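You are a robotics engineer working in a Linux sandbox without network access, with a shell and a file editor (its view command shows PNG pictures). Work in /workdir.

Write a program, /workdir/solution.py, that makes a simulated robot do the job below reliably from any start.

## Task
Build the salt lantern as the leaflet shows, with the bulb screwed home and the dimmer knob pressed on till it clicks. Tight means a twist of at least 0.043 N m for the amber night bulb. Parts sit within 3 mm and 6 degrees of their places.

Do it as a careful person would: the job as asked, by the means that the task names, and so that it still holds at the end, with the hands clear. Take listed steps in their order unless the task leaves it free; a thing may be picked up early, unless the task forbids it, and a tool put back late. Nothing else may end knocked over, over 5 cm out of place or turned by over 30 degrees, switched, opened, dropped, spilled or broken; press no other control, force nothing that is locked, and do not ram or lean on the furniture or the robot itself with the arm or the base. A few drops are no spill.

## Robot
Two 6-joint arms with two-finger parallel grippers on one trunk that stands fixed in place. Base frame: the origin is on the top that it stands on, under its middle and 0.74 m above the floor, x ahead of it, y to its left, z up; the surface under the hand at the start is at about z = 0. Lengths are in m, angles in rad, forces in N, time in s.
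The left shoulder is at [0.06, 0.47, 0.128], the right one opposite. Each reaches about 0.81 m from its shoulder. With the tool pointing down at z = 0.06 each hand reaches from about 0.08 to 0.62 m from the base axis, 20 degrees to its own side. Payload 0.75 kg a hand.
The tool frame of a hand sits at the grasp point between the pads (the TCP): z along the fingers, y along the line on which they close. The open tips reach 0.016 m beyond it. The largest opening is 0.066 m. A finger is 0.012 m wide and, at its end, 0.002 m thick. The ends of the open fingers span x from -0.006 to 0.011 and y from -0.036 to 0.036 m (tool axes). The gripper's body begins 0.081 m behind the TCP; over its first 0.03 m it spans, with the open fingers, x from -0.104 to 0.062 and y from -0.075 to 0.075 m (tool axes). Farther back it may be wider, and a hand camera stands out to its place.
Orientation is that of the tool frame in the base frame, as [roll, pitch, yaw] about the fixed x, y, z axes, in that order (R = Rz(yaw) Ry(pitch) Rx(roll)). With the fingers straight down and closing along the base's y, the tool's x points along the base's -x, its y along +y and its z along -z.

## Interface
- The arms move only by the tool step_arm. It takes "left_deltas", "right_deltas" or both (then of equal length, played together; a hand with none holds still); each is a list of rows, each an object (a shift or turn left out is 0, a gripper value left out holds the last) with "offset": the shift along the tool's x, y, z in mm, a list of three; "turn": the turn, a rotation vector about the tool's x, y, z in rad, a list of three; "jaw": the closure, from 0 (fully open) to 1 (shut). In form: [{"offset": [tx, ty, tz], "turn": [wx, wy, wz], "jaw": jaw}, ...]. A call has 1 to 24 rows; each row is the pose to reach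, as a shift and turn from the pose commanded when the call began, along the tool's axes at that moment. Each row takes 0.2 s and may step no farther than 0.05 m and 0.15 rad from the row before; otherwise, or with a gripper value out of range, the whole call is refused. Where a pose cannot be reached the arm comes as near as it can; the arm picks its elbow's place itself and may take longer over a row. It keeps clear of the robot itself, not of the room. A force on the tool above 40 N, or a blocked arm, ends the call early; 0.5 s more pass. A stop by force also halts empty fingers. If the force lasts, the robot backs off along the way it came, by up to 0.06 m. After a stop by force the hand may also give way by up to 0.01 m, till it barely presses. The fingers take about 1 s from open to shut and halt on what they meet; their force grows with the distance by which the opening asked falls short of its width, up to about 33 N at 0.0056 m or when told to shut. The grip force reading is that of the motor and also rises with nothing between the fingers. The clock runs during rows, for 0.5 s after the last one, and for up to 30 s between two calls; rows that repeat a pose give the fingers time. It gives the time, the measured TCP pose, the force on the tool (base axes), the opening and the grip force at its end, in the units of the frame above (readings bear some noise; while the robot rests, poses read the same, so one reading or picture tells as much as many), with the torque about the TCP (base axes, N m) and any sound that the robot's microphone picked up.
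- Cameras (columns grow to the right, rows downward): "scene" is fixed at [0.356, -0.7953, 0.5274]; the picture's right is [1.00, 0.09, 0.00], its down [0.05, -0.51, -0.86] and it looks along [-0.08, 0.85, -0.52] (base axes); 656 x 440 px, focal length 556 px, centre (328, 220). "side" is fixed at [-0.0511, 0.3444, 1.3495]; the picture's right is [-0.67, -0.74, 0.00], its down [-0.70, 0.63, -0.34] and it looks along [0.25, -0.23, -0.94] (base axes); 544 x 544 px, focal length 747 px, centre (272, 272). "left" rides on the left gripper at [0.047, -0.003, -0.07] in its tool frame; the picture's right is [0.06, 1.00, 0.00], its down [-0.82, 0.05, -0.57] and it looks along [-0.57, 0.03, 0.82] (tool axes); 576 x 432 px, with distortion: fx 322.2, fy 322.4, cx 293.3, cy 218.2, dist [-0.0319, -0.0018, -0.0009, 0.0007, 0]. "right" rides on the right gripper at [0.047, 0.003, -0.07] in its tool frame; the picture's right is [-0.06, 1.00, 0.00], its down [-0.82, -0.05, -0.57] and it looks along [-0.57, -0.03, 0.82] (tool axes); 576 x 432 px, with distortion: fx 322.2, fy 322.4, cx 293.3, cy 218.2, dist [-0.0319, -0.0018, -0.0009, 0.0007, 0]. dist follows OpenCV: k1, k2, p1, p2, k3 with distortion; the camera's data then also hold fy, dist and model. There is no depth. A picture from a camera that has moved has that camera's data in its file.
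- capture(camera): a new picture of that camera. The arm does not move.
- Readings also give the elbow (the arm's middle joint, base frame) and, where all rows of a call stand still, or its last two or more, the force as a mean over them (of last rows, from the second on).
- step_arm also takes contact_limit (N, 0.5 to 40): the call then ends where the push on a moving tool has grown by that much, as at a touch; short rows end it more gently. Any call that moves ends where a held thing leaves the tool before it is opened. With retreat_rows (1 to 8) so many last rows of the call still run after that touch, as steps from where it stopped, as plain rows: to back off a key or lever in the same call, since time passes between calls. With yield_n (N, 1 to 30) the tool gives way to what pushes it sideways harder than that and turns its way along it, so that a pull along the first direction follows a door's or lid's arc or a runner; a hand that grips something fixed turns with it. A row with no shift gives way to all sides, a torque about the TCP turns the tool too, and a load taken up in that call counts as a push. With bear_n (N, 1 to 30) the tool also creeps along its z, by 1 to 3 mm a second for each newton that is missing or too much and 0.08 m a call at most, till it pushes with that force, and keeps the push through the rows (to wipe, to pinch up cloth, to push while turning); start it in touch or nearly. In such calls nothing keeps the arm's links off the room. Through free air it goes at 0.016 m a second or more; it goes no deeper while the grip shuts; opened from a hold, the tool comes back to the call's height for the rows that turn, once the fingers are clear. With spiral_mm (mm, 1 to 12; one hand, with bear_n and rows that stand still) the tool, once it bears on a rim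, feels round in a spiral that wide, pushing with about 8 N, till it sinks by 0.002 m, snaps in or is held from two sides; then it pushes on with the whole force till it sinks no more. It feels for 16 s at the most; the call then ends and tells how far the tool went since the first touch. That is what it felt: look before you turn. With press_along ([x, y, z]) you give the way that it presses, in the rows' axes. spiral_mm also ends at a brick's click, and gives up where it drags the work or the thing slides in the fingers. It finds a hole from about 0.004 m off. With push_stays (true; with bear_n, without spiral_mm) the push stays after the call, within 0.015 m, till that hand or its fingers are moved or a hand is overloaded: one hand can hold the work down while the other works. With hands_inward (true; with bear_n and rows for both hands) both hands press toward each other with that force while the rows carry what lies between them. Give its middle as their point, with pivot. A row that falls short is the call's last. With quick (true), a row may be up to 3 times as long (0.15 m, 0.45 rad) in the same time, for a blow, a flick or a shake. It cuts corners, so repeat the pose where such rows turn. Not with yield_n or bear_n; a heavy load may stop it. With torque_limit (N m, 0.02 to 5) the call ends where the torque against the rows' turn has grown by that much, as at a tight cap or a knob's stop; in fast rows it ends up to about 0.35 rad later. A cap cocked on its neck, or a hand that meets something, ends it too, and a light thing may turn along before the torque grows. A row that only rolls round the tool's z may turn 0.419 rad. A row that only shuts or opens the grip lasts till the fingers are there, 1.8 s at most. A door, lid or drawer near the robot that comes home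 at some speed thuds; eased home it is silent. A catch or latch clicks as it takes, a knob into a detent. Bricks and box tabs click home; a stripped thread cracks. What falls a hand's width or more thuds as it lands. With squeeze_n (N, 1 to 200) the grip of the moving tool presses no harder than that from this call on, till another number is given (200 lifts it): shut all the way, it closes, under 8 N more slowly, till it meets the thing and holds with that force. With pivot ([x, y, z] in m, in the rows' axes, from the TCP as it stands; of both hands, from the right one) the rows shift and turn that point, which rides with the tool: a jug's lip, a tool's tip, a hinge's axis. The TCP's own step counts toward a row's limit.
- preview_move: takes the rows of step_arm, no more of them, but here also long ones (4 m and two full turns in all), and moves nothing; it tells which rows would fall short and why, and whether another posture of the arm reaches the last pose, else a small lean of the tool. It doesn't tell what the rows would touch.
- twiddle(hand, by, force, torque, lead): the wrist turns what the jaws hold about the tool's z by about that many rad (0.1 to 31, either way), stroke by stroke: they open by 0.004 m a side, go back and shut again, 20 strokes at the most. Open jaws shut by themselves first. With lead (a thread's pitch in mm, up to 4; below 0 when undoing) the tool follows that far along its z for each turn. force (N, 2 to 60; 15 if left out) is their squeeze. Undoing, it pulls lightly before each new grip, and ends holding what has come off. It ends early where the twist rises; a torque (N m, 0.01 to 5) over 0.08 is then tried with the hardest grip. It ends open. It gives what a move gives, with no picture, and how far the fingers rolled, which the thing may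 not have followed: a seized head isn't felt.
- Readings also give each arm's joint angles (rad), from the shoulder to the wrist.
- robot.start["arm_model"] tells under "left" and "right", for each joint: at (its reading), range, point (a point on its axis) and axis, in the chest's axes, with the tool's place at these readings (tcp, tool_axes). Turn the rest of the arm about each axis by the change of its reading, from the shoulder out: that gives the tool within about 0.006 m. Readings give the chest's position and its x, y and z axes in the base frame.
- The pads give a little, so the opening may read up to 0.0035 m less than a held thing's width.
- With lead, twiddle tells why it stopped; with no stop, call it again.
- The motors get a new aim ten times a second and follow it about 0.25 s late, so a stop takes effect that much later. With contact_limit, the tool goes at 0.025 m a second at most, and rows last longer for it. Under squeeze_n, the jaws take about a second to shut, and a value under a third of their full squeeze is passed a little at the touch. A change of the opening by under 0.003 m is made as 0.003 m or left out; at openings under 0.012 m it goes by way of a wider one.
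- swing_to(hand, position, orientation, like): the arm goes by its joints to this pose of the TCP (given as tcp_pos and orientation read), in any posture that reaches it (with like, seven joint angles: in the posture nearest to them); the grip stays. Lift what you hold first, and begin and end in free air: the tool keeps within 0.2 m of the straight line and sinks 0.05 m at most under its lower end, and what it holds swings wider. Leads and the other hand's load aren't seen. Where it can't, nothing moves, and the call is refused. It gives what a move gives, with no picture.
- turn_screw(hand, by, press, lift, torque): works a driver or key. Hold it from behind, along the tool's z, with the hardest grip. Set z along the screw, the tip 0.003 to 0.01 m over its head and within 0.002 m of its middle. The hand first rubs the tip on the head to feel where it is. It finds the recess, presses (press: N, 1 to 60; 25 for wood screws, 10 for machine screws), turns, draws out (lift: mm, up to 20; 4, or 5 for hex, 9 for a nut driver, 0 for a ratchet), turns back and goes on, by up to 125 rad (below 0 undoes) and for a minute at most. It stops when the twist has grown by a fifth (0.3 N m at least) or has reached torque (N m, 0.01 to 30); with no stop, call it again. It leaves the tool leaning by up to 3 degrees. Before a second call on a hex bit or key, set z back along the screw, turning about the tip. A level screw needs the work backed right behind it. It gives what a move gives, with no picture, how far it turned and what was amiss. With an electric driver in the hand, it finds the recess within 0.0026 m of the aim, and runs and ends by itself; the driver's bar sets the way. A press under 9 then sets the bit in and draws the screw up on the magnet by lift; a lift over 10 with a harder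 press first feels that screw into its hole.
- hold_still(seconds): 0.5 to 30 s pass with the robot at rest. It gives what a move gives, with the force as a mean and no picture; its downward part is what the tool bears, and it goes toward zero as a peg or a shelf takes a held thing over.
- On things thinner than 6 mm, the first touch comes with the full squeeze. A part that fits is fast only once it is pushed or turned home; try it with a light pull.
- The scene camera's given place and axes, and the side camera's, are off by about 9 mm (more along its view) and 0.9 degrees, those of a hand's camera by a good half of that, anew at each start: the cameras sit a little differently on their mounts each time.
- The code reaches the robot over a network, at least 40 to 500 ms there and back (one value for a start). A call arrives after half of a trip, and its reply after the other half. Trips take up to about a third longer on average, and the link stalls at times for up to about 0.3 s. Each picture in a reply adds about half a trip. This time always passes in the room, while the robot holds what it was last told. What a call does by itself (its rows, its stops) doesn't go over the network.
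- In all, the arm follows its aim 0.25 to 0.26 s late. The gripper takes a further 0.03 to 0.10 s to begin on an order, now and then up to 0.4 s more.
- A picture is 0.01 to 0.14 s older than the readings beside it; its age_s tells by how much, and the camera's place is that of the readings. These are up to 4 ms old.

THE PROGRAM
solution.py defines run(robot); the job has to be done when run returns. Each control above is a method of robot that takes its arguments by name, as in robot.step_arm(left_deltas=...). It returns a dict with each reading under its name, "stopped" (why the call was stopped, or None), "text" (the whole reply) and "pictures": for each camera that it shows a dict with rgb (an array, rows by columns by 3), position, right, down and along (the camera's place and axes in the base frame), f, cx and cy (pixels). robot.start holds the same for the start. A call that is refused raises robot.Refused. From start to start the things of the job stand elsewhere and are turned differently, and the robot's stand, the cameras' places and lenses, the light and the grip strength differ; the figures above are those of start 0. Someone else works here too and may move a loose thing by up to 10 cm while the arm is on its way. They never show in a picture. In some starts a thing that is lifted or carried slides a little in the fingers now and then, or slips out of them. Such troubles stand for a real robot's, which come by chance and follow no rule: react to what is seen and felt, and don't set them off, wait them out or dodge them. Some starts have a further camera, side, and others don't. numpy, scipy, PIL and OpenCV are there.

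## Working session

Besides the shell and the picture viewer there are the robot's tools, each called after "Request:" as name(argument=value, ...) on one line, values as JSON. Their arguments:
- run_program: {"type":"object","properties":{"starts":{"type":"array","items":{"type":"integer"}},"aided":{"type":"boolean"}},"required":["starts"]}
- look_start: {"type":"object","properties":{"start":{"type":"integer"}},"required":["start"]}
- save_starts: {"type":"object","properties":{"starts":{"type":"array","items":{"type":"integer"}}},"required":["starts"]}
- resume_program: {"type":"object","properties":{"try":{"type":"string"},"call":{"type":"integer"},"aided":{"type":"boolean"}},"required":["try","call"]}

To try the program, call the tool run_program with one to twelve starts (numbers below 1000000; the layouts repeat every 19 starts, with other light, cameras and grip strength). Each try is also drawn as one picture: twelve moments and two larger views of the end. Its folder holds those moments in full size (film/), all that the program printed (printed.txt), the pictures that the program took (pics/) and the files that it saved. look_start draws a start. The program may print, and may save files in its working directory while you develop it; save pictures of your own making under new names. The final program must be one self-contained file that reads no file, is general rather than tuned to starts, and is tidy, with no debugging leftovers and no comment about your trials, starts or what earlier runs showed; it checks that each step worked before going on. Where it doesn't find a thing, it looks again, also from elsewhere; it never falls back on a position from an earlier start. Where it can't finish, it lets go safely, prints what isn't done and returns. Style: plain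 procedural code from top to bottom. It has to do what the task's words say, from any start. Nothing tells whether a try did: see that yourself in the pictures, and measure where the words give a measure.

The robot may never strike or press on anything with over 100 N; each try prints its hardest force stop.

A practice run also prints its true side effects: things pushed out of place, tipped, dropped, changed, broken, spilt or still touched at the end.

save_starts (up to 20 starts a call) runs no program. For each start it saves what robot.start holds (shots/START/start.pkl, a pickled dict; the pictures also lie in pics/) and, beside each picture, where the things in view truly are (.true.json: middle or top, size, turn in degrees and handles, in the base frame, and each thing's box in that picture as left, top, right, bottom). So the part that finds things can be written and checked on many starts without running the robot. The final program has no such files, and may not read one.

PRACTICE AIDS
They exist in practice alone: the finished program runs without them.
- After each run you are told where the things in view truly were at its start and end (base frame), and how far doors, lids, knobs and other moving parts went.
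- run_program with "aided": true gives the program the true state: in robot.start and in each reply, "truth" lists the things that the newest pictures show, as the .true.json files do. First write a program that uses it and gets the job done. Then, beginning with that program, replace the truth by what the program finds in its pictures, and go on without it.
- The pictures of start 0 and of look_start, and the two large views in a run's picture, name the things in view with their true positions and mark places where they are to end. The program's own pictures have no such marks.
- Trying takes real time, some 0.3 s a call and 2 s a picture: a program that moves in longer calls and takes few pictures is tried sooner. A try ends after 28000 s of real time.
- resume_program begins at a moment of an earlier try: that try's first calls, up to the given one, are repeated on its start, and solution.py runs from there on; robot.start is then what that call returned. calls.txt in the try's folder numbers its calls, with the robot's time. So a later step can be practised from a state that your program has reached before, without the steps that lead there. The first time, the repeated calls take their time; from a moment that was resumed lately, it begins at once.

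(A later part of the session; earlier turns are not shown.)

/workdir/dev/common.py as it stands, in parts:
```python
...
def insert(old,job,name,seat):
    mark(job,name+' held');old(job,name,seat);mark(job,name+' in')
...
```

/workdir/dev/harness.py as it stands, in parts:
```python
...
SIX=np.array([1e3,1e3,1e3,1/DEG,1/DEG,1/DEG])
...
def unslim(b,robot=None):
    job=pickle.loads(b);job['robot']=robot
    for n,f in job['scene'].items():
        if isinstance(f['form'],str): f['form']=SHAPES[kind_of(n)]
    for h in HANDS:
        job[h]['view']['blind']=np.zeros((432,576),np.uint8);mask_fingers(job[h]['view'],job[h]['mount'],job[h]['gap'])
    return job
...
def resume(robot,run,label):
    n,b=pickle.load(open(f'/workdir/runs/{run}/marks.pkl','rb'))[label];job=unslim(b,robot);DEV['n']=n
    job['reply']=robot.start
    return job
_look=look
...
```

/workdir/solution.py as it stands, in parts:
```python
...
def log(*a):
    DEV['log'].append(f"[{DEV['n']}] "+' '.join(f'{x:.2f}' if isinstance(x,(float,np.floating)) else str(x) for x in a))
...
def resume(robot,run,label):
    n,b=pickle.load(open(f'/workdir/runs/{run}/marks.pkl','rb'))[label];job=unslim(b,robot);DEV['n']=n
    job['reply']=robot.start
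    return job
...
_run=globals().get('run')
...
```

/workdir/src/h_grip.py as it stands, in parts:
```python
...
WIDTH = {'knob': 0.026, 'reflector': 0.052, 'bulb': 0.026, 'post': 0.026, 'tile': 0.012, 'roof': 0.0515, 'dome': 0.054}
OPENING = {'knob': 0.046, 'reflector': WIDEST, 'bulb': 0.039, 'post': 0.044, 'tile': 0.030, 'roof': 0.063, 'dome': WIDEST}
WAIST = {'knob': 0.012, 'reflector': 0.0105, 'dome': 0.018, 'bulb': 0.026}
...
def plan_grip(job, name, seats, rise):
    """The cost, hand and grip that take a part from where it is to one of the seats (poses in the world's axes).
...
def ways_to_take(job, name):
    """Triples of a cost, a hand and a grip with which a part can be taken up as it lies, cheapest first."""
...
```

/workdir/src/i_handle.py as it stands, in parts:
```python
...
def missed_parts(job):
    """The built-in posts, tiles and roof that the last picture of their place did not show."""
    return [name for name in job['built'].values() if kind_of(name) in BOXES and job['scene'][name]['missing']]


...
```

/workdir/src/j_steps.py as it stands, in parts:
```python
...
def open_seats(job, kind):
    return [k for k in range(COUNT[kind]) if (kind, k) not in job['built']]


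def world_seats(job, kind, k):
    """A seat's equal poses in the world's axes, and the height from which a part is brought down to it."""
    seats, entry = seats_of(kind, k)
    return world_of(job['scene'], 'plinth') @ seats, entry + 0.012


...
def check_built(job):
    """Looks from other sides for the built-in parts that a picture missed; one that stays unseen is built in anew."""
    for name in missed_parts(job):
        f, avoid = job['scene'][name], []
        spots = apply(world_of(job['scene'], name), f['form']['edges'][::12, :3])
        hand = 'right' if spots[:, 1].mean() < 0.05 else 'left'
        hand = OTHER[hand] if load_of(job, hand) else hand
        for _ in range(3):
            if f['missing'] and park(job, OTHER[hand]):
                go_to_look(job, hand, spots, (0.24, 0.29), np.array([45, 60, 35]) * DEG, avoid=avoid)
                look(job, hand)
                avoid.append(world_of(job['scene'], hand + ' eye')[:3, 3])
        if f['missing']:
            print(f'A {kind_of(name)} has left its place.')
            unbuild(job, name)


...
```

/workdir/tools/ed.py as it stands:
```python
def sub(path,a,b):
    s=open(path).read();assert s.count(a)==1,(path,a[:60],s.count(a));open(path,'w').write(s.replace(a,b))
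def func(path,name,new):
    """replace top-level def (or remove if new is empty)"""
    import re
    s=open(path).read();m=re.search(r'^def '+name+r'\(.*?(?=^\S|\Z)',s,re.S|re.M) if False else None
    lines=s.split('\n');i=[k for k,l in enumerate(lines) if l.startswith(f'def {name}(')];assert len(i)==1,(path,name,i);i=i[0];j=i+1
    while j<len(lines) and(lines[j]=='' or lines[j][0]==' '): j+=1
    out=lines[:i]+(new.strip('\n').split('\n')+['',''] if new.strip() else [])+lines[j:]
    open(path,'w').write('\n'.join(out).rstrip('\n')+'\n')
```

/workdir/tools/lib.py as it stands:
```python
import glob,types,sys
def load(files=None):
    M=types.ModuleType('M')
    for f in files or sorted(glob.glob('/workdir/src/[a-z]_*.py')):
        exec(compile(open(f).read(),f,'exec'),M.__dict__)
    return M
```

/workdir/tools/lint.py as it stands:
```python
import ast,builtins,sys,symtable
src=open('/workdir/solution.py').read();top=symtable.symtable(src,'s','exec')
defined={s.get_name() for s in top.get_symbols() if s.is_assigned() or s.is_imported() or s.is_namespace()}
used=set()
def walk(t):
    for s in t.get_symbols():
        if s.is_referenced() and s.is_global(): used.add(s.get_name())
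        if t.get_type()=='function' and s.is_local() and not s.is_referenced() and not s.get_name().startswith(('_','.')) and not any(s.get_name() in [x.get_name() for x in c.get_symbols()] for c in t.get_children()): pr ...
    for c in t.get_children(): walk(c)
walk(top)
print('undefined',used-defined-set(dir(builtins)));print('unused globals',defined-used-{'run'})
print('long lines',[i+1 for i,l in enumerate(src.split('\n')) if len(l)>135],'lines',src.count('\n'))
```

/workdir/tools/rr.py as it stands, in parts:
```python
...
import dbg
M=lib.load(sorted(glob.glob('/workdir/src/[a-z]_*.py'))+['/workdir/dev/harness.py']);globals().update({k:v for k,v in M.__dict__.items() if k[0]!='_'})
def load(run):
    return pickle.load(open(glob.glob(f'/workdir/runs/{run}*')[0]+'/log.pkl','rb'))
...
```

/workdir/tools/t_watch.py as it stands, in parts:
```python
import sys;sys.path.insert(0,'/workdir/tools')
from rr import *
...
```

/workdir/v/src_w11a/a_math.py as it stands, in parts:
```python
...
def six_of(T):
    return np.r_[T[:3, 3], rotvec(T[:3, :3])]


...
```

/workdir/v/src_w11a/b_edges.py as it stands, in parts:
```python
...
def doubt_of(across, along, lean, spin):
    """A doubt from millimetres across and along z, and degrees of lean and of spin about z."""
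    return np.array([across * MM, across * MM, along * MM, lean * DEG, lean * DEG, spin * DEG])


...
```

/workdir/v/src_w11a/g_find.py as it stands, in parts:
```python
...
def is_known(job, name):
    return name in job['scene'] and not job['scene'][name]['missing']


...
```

View /workdir/v/a.png

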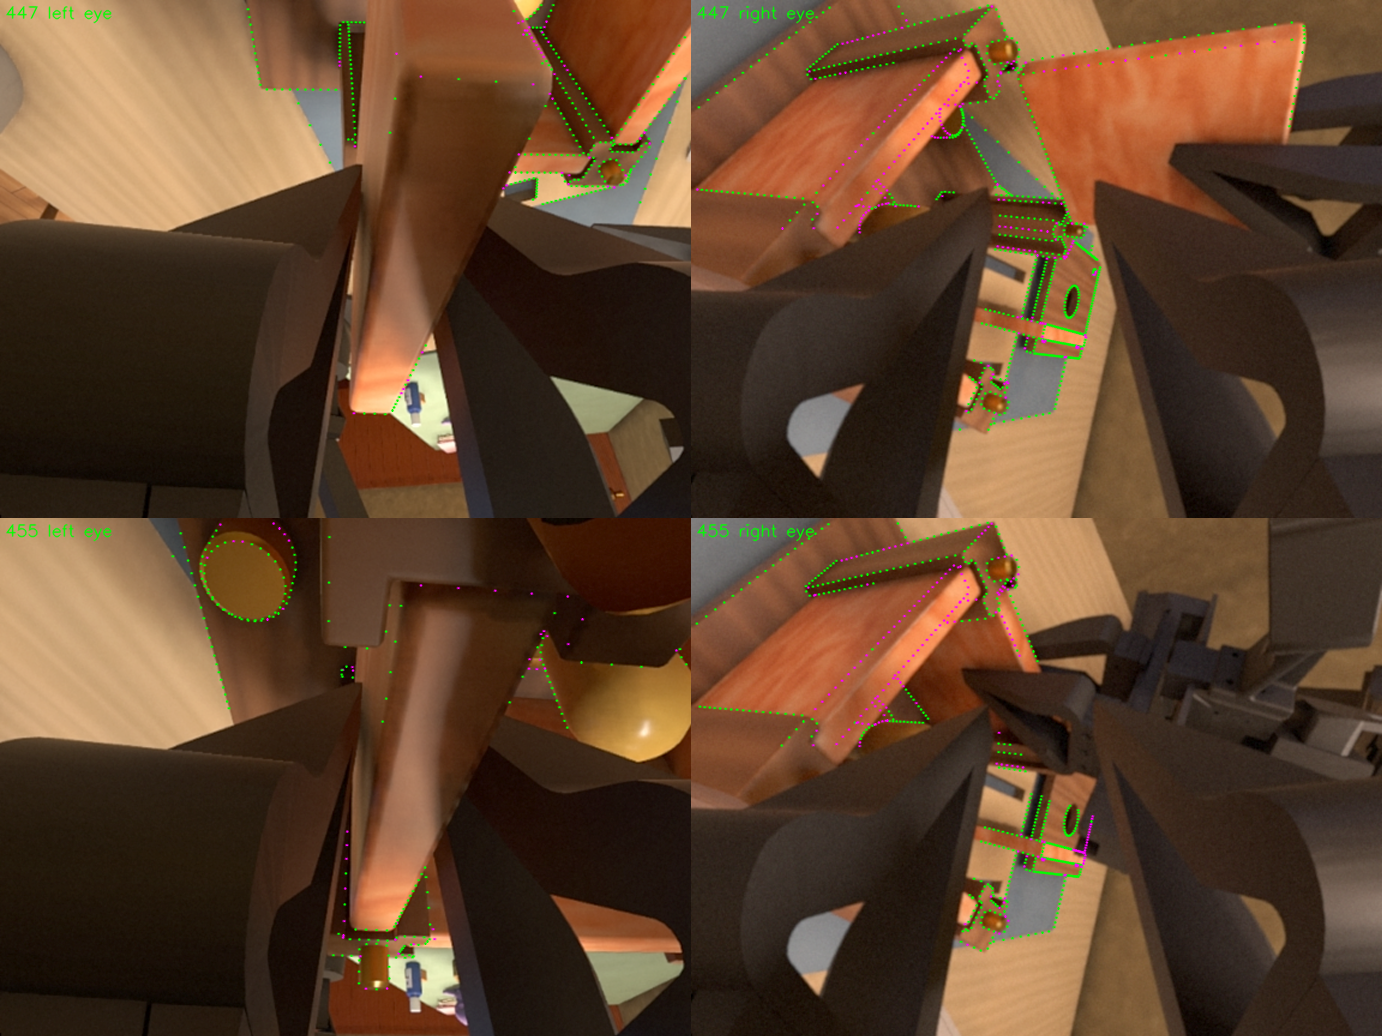

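```bash
cd /workdir; cat > /tmp/e4.py <<'E'
import sys;sys.path.insert(0,'/workdir/tools')
from ed import *
sub('src/j_steps.py','''        f, avoid = job['scene'][name], []
''','''        f, avoid = job['scene'][name], []
        f['doubt'] = doubt_of(1.5, 2, 1, 1)
''')
sub('dev/harness.py',"    job['reply']=robot.start\n","    job['reply']=robot.start;job.setdefault('put off',[])\n")
E
python3 /tmp/e4.py; cat dev/common.py dev/full.py | head -150; cat tools/build.py; grep -n MARK runs/033_start109*/log.txt | tail -22;  grep -n MARK runs/033_start111*/log.txt | tail -14
```

```text
def state(job,hand):
    r=job['reply']
    return f"F {np.array(r.get(hand+'_mean force',r[hand+'_force']))} gap {job[hand]['gap']*1e3:.1f}"
def tilt_of(G): return np.degrees(np.arctan2(np.hypot(G[0,2],G[1,2]),-G[2,2]))*np.sign(G[2,0])
def slip_of(f): return six_of(pose(-PAD)@f['at']@inv(f['gripped'])@pose(PAD))*SIX
def wrapped(fn):
    old=globals()[fn.__name__]
    return lambda *a,**kw:fn(old,*a,**kw)
def spy(fn): globals()[fn.__name__]=wrapped(fn);return globals()[fn.__name__]
@spy
def look(old,job,*hands):
    v=old(job,*hands);name=load_of(job,hands[0])
    if job['located']: DEV['log'].pop()
    if name:
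        f=job['scene'][name];log('   look  off',off_seat(job,name,DEV['aimed'])*SIX if 'aimed' in DEV and len(hands)>1 else '','slip',slip_of(f),f"{f['support']:.2f}/{f['count']}")
    return v
@spy
def carry(old,job,name,poses,*a,**kw):
    r=old(job,name,poses,*a,**kw);DEV['aimed']=poses[-1]
    log('   carry off',off_seat(job,name,poses[-1])*SIX,state(job,job['scene'][name]['parent']));return r
@spy
def enter(old,job,name,seat,toward,aside):
    ok=old(job,name,seat,toward,aside);log('ENTER',name,ok,depth_in(job,name,seat)*1e3);return ok
@spy
def pick_up(old,job,name,hand,hold):
    log('PICK',name,hand,f'tilt {tilt_of(hold):.0f} z {apply(hold,PAD)[2]*1e3:.0f}');old(job,name,hand,hold)
    log('   got',six_of(job['scene'][name]['at']@hold)[:3]*1e3,state(job,hand))
@spy
def eye_up(old,job,name,*hands):
    a=world_of(job['scene'],name)
    try: return old(job,name,*hands)
    finally:
        f=job['scene'][name];d=six_of(inv(a)@world_of(job['scene'],name))*SIX
        if name!='plinth' or f['support']<.72: log('   eye',name,d,f"{f['support']:.2f}/{f['count']}")
@spy
def insert(old,job,name,seat):
    mark(job,name+' held');old(job,name,seat);mark(job,name+' in')
@spy
def bear_down(old,job,hand,*a):
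    r=old(job,hand,*a);log('   press',state(job,hand));return r
@spy
def do_step(old,job,step):
    DEV['steps']=DEV.get('steps',0)+1;mark(job,f"step {DEV['steps']}");before=set(job['built'].values())
    if step==DEV.get('stop'): raise SystemExit
    try: old(job,step)
    except Setback as e: log('SETBACK',step,e);raise
    for (kind,k),n in job['built'].items():
        if n not in before: f=job['scene'][n];log('BUILT',n,k,min((six_of(inv(s)@f['at'])*SIX for s in seats_of(kind,k)[0]),key=lambda d:abs(d[5])),f"{f['support']:.2f}/{f['count']}")
def go_on(job,limit=4):
    n=0
    while whats_left(job) and n<limit:
        try: do_step(job,whats_left(job)[0]);n=0
        except Setback as e: print('Setback:',e);n+=1
@spy
def set_aside(old,job,name):
    log('ASIDE',name)
    try: old(job,name)
    except Setback as e: log('SETBACK aside',e);raise
@spy
def tighten_bulb(old,job):
    try: old(job)
    finally: log('   bulb',np.array(off_home(job,'bulb',seats_of('bulb')[0][0]))*(1e3,1e3,1/DEG));say_truth('bulb')
@spy
def note_part(old,job,name,f):
    old(job,name,f);log('FOUND',name,world_of(job['scene'],name)[:3,3]*1e3,f"{f['support']:.2f}/{f['count']}")
import sys,glob
parts=[open(f).read().rstrip('\n') for f in sorted(glob.glob('/workdir/src/[a-z]_*.py'))]
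if len(sys.argv)>1: parts+=[open(f'/workdir/dev/{n}.py').read() for n in ['harness','common']+sys.argv[1:]]
open('/workdir/solution.py','w').write('\n\n\n'.join(parts)+'\n')
compile(open('/workdir/solution.py').read(),'solution.py','exec')
147:[300] MARK post 1 in cpu 54.26 wall 874.81
149:[304] MARK step 10 cpu 54.60 wall 883.07
155:[316] MARK post 0 held cpu 56.31 wall 908.97
164:[333] MARK post 0 in cpu 58.03 wall 965.68
166:[337] MARK step 11 cpu 58.40 wall 973.22
172:[351] MARK tile 0 held cpu 60.31 wall 1005.57
227:[436] MARK tile 0 in cpu 75.26 wall 1319.25
229:[440] MARK step 12 cpu 75.67 wall 1330.63
235:[451] MARK tile 1 held cpu 76.61 wall 1351.02
252:[471] MARK tile 1 in cpu 78.96 wall 1410.15
254:[475] MARK step 13 cpu 79.41 wall 1415.50
260:[487] MARK tile 3 held cpu 80.66 wall 1432.89
271:[502] MARK tile 3 in cpu 83.16 wall 1473.70
273:[506] MARK step 14 cpu 83.68 wall 1478.64
279:[517] MARK tile 2 held cpu 84.59 wall 1497.10
293:[537] MARK tile 2 in cpu 87.26 wall 1546.70
295:[541] MARK step 15 cpu 87.75 wall 1552.51
302:[553] MARK roof held cpu 88.64 wall 1570.73
311:[566] MARK roof in cpu 90.94 wall 1597.69
313:[570] MARK step 16 cpu 91.35 wall 1602.28
320:[582] MARK dome held cpu 91.85 wall 1621.07
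334:[599] MARK dome in cpu 94.38 wall 1648.72
138:[306] MARK post 0 held cpu 53.97 wall 865.58
147:[319] MARK post 0 in cpu 55.70 wall 908.95
149:[323] MARK step 10 cpu 56.11 wall 917.15
155:[334] MARK post 2 held cpu 56.87 wall 938.74
167:[354] MARK post 2 in cpu 59.76 wall 1005.64
169:[358] MARK step 11 cpu 60.19 wall 1013.02
171:[369] MARK step 12 cpu 67.12 wall 1042.03
173:[377] MARK step 13 cpu 73.47 wall 1063.58
175:[385] MARK step 14 cpu 79.04 wall 1084.60
177:[392] MARK step 15 cpu 85.27 wall 1105.13
179:[400] MARK step 16 cpu 92.58 wall 1130.38
181:[407] MARK step 17 cpu 99.81 wall 1151.29
183:[415] MARK step 18 cpu 107.03 wall 1172.05
185:[422] MARK step 19 cpu 114.74 wall 1192.04
```

```bash
cd /workdir; cat > dev/res.py <<'E'
def experiment(robot):
    job=resume(robot,RUN,LABEL)
    globals()['new_job']=lambda r:job;globals()['survey']=lambda j:None
    _run(robot)
E
cat >> dev/full.py <<'E'
@spy
def check_built(old,job):
    m=missed_parts(job)
    old(job)
    if m: log('CHECKED',m,[(n in job['built'].values(),round(job['scene'][n]['support'],2),job['scene'][n]['count']) for n in m])
E
ls runs | grep 033_; python3 tools/build.py lay full res; echo "RUN,LABEL='033_start111','step 11'" >> solution.py
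```

```text
033_start100
033_start101
033_start102
033_start103
033_start104
033_start105
033_start106
033_start107
033_start108
033_start109
033_start110
033_start111
```

Request:
resume_program(try="033_start111", call=358, aided=true)

```text
start 111: the program ran to its end; ended at 1202 s after 153 calls; force stops 0; side effects: none; picture: runs/034_start111/film.png
truly, at the start (base frame, m): lantern plinth middle [0.262, -0.042, 0.034], turned -96.0 degrees; brass reflector middle [0.144, -0.286, 0.009], turned -52.0 degrees; grooved post middle [0.321, -0.2, 0.069], turned -90.0 degrees; grooved post middle [0.321, -0.27, 0.069], turned -90.0 degrees; grooved post middle [0.391, -0.2, 0.069], turned -90.0 degrees; grooved post middle [0.391, -0.27, 0.069], turned -90.0 degrees; salt tile middle [0.231, 0.125, 0.056], turned -90.0 degrees; salt tile middle [0.281, 0.125, 0.056], turned -90.0 degrees; salt tile middle [0.331, 0.125, 0.056], turned -90.0 degrees; salt tile middle [0.381, 0.125, 0.056], turned -90.0 degrees; lantern roof middle [0.286, 0.285, 0.026], turned -90.0 degrees; salt dome middle [0.182, -0.376, 0.027], turned 120.0 degrees; amber night bulb middle [0.434, -0.29, 0.019], turned 149.0 degrees; brass dimmer knob middle [0.261, -0.33, 0.014], turned 23.0 degrees; project board middle [0.306, -0.05, 0.011], turned -90.0 degrees; lantern leaflet middle [0.564, -0.123, 0.133], turned -89.0 degrees
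truly, at the end (base frame, m): lantern plinth middle [0.263, -0.045, 0.034], turned -97.0 degrees; brass reflector middle [0.281, -0.047, 0.042], turned -148.0 degrees; grooved post middle [0.233, 0.013, 0.085], turned 83.0 degrees; grooved post middle [0.22, -0.095, 0.085], turned 173.0 degrees; grooved post middle [0.34, 0.0, 0.085], turned -7.0 degrees; grooved post middle [0.328, -0.107, 0.085], turned -97.0 degrees; salt tile middle [0.274, -0.103, 0.086], turned 174.0 degrees; salt tile middle [0.336, -0.053, 0.086], turned -96.0 degrees; salt tile middle [0.338, 0.126, 0.056], turned -90.0 degrees; salt tile middle [0.381, 0.125, 0.056], turned -90.0 degrees; lantern roof middle [0.286, 0.285, 0.026], turned -90.0 degrees; salt dome middle [0.182, -0.376, 0.027], turned 120.0 degrees; amber night bulb middle [0.28, -0.047, 0.078], turned 45.0 degrees; brass dimmer knob middle [0.185, -0.036, 0.044], turned -54.0 degrees
Setback: the tile seems to lie where the hands cannot take it.
Setback: the tile seems to lie where the hands cannot take it.
Setback: the tile seems to lie where the hands cannot take it.
Setback: the tile seems to lie where the hands cannot take it.
Setback: the tile seems to lie where the hands cannot take it.
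Setback: the tile seems to lie where the hands cannot take it.
Setback: the tile seems to lie where the hands cannot take it.
Setback: the tile seems to lie where the hands cannot take it.
Setback: the tile seems to lie where the hands cannot take it.
Setback: the tile seems to lie where the hands cannot take it.
Not done: tile, tile, roof, dome.
```

```bash
cd /workdir; grep -n "OPENING" src/i_raise.py; cat > /tmp/t5.py <<'E'
import sys;sys.path.insert(0,'/workdir/tools')
from rr import *
np.set_printoptions(precision=1,suppress=True,linewidth=160)
D=load('034_start111')
job=None
for n,hands,a,b in D['looks'][::-1]:
    j=unslim(b)
    if all(is_known(j,f'tile {k}') for k in range(4)): job=j;break
print(n,[(k,six_of(job['scene'][k]['at'])*SIX) for k in('tile 2','tile 3')])
for o in (0.030,0.026,0.024,0.022):
    M.OPENING['tile']=o
    for name in('tile 2','tile 3'):
        r=[plan_grip(job,name,*world_seats(job,'tile',k)) for k in open_seats(job,'tile')]
        print(o,name,[(round(c,1),h) for c,h,g in r],[(round(c,1),h) for c,h,g in ways_to_take(job,name)[:2]])
E
python3 /tmp/t5.py
```

```text
448 [('tile 2', array([  24.7,  176.3,    6.7,  -14.4,    0.9, -179.3])), ('tile 3', array([ 75.3, 174.8,   6. ,  -0.1,  -0.1,  -0.2]))]
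0.03 tile 2 [(inf, None), (inf, None)] []
0.03 tile 3 [(inf, None), (inf, None)] []
0.026 tile 2 [(inf, None), (inf, None)] []
0.026 tile 3 [(np.float64(2.7), 'left'), (np.float64(3.1), 'left')] [(np.float64(4.9), 'left')]
0.024 tile 2 [(np.float64(4.6), 'left'), (np.float64(4.8), 'left')] [(np.float64(3.6), 'left'), (np.float64(3.7), 'left')]
0.024 tile 3 [(np.float64(2.3), 'left'), (np.float64(2.6), 'left')] [(np.float64(1.4), 'left'), (np.float64(1.4), 'left')]
0.022 tile 2 [(np.float64(3.9), 'left'), (np.float64(4.1), 'left')] [(np.float64(2.9), 'left'), (np.float64(2.9), 'left')]
0.022 tile 3 [(np.float64(2.0), 'left'), (np.float64(2.3), 'left')] [(np.float64(1.0), 'left'), (np.float64(1.0), 'left')]
```

```bash
cd /workdir; sed -i "s/'post': 0.044, 'tile': 0.030,/'post': 0.044, 'tile': 0.024,/" src/h_grip.py; grep -n "^OPENING" src/h_grip.py; python3 tools/build.py lay full res; echo "RUN,LABEL='033_start111','step 11'" >> solution.py
```

```text
7:OPENING = {'knob': 0.046, 'reflector': WIDEST, 'bulb': 0.039, 'post': 0.044, 'tile': 0.024, 'roof': 0.063, 'dome': WIDEST}
```

Request:
resume_program(try="033_start111", call=358, aided=true)

```text
start 111: the program ran to its end; ended at 1249 s after 206 calls; force stops 0; side effects: none; picture: runs/035_start111/film.png
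truly, at the start (base frame, m): lantern plinth middle [0.262, -0.042, 0.034], turned -96.0 degrees; brass reflector middle [0.144, -0.286, 0.009], turned -52.0 degrees; grooved post middle [0.321, -0.2, 0.069], turned -90.0 degrees; grooved post middle [0.321, -0.27, 0.069], turned -90.0 degrees; grooved post middle [0.391, -0.2, 0.069], turned -90.0 degrees; grooved post middle [0.391, -0.27, 0.069], turned -90.0 degrees; salt tile middle [0.231, 0.125, 0.056], turned -90.0 degrees; salt tile middle [0.281, 0.125, 0.056], turned -90.0 degrees; salt tile middle [0.331, 0.125, 0.056], turned -90.0 degrees; salt tile middle [0.381, 0.125, 0.056], turned -90.0 degrees; lantern roof middle [0.286, 0.285, 0.026], turned -90.0 degrees; salt dome middle [0.182, -0.376, 0.027], turned 120.0 degrees; amber night bulb middle [0.434, -0.29, 0.019], turned 149.0 degrees; brass dimmer knob middle [0.261, -0.33, 0.014], turned 23.0 degrees; project board middle [0.306, -0.05, 0.011], turned -90.0 degrees; lantern leaflet middle [0.564, -0.123, 0.133], turned -89.0 degrees
truly, at the end (base frame, m): lantern plinth middle [0.263, -0.045, 0.034], turned -97.0 degrees; brass reflector middle [0.281, -0.047, 0.042], turned -148.0 degrees; grooved post middle [0.233, 0.013, 0.085], turned 83.0 degrees; grooved post middle [0.22, -0.095, 0.085], turned 173.0 degrees; grooved post middle [0.34, 0.0, 0.085], turned -7.0 degrees; grooved post middle [0.328, -0.107, 0.085], turned -96.0 degrees; salt tile middle [0.275, -0.103, 0.086], turned 174.0 degrees; salt tile middle [0.335, -0.054, 0.086], turned -96.0 degrees; salt tile middle [0.286, 0.009, 0.086], turned -6.0 degrees; salt tile middle [0.224, -0.039, 0.086], turned 83.0 degrees; lantern roof middle [0.28, -0.047, 0.144],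 turned -7.0 degrees; salt dome middle [0.281, -0.047, 0.163], turned 23.0 degrees; brass dimmer knob middle [0.185, -0.036, 0.044], turned -54.0 degrees; lantern leaflet middle [0.564, -0.123, 0.133], turned -89.0 degrees
The lantern is built.
```

```bash
cd /workdir; python3 tools/build.py lay full res; echo "RUN,LABEL='033_start109','step 12'" >> solution.py; sed -i 's/^    _run(robot)$/    attempt(job,check_built);_run(robot)/' solution.py; tail -8 solution.py
```

```text
def experiment(robot):
    job=resume(robot,RUN,LABEL)
    globals()['new_job']=lambda r:job;globals()['survey']=lambda j:None
    attempt(job,check_built);_run(robot)

RUN,LABEL='033_start109','step 12'
```

Request:
resume_program(try="033_start109", call=440, aided=true)

```text
start 109: the program ran to its end; ended at 1751 s after 223 calls; force stops 0; side effects: none; picture: runs/036_start109/film.png
truly, at the start (base frame, m): lantern plinth middle [0.328, 0.056, 0.034], turned -89.0 degrees; brass reflector middle [0.225, -0.187, 0.012], turned 37.0 degrees; grooved post middle [0.363, -0.093, 0.069], turned -89.0 degrees; grooved post middle [0.364, -0.163, 0.069], turned -89.0 degrees; grooved post middle [0.433, -0.092, 0.069], turned -89.0 degrees; grooved post middle [0.434, -0.162, 0.069], turned -89.0 degrees; salt tile middle [0.269, 0.23, 0.056], turned -89.0 degrees; salt tile middle [0.319, 0.231, 0.056], turned -89.0 degrees; salt tile middle [0.369, 0.232, 0.056], turned -89.0 degrees; salt tile middle [0.419, 0.233, 0.056], turned -89.0 degrees; lantern roof middle [0.321, 0.391, 0.026], turned -89.0 degrees; salt dome middle [0.221, -0.302, 0.027], turned 141.0 degrees; amber night bulb middle [0.304, -0.352, 0.019], turned 36.0 degrees; brass dimmer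 knob middle [0.386, -0.334, 0.014], turned 146.0 degrees; project board middle [0.346, 0.056, 0.011], turned -89.0 degrees; lantern leaflet middle [0.617, 0.043, 0.133], turned -89.0 degrees
truly, at the end (base frame, m): lantern plinth middle [0.329, 0.054, 0.034], turned -89.0 degrees; brass reflector middle [0.347, 0.055, 0.042], turned 173.0 degrees; grooved post middle [0.4, 0.109, 0.085], turned 1.0 degrees; grooved post middle [0.292, 0.108, 0.085], turned 91.0 degrees; grooved post middle [0.466, 0.001, 0.034], turned -87.0 degrees; grooved post middle [0.294, 0.0, 0.085], turned -179.0 degrees; salt tile middle [0.354, -0.007, 0.086], turned -178.0 degrees; salt tile middle [0.319, 0.23, 0.056], turned -89.0 degrees; salt tile middle [0.369, 0.231, 0.056], turned -89.0 degrees; salt tile middle [0.419, 0.232, 0.056], turned -89.0 degrees; lantern roof middle [0.322, 0.391, 0.026], turned -89.0 degrees; salt dome middle [0.221, -0.303, 0.027], turned 141.0 degrees; amber night bulb middle [0.347, 0.055, 0.078], turned 35.0 degrees; brass dimmer knob middle [0.251, 0.053, 0.044], turned -79.0 degrees; pillow mist middle [0.136, -0.77, 0.046], turned -90.0 degrees; tray middle [0.306, -0.8, 0.018], turned -90.0 degrees
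A post has left its place.
Setback: the post seems to lie where the hands cannot take it.
A post has left its place.
Setback: the post seems to lie where the hands cannot take it.
Setback: the post seems to lie where the hands cannot take it.
Setback: the post seems to lie where the hands cannot take it.
Setback: the post seems to lie where the hands cannot take it.
Setback: the post seems to lie where the hands cannot take it.
Setback: the post seems to lie where the hands cannot take it.
Setback: the post seems to lie where the hands cannot take it.
Setback: the post seems to lie where the hands cannot take it.
Setback: the post seems to lie where the hands cannot take it.
Not done: post, tile, tile, tile, roof, dome.
```

```bash
cd /workdir; python3 tools/build.py; python3 tools/lint.py | tail -8; python3 tools/build.py lay full; tail -5 solution.py; cat tools/brief.py
```

```text
unused plan_raising finish
unused shove side
unused open_seats job
unused make_room name
unused make_room middle
undefined set()
unused globals set()
long lines [] lines 2853
def check_built(old,job):
    m=missed_parts(job)
    old(job)
    if m: log('CHECKED',m,[(n in job['built'].values(),round(job['scene'][n]['support'],2),job['scene'][n]['count']) for n in m])

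import sys,glob,re
for d in sorted(glob.glob(f'/workdir/runs/{sys.argv[1]}*')):
    L=open(d+'/log.txt').read().split('\n');out=[];cur=''
    for l in L:
        m=re.match(r'\[(\d+)\] +(.*)',l)
        if not m: 
            if 'Error' in l: out.append(l)
            continue
        n,t=m.groups();w=t.split()
        if w[0]=='PICK': cur+=f' <{n}:{w[1][:4]}{w[2] if w[2].isdigit() else ""}{[x for x in w if x in("left","right")][0][0]}'
        elif w[0]=='ENTER': cur+='+' if 'True' in t else '-'
        elif w[0]=='BUILT': cur+='>'
        elif w[0] in('SETBACK','ASIDE','REFUSED'): cur+=f'\n   [{n}] {t[:90]}\n  '
        elif w[0]=='SAYS' and w[1]!='twiddle' and 'None stops so far' not in t: cur+=f' ({n} {t[14:70].replace("None ","")})'
        elif w[0]=='END': cur+=f' END {n} cpu {w[-1]}'
    print(d.split('/')[-1],cur,*out)
```

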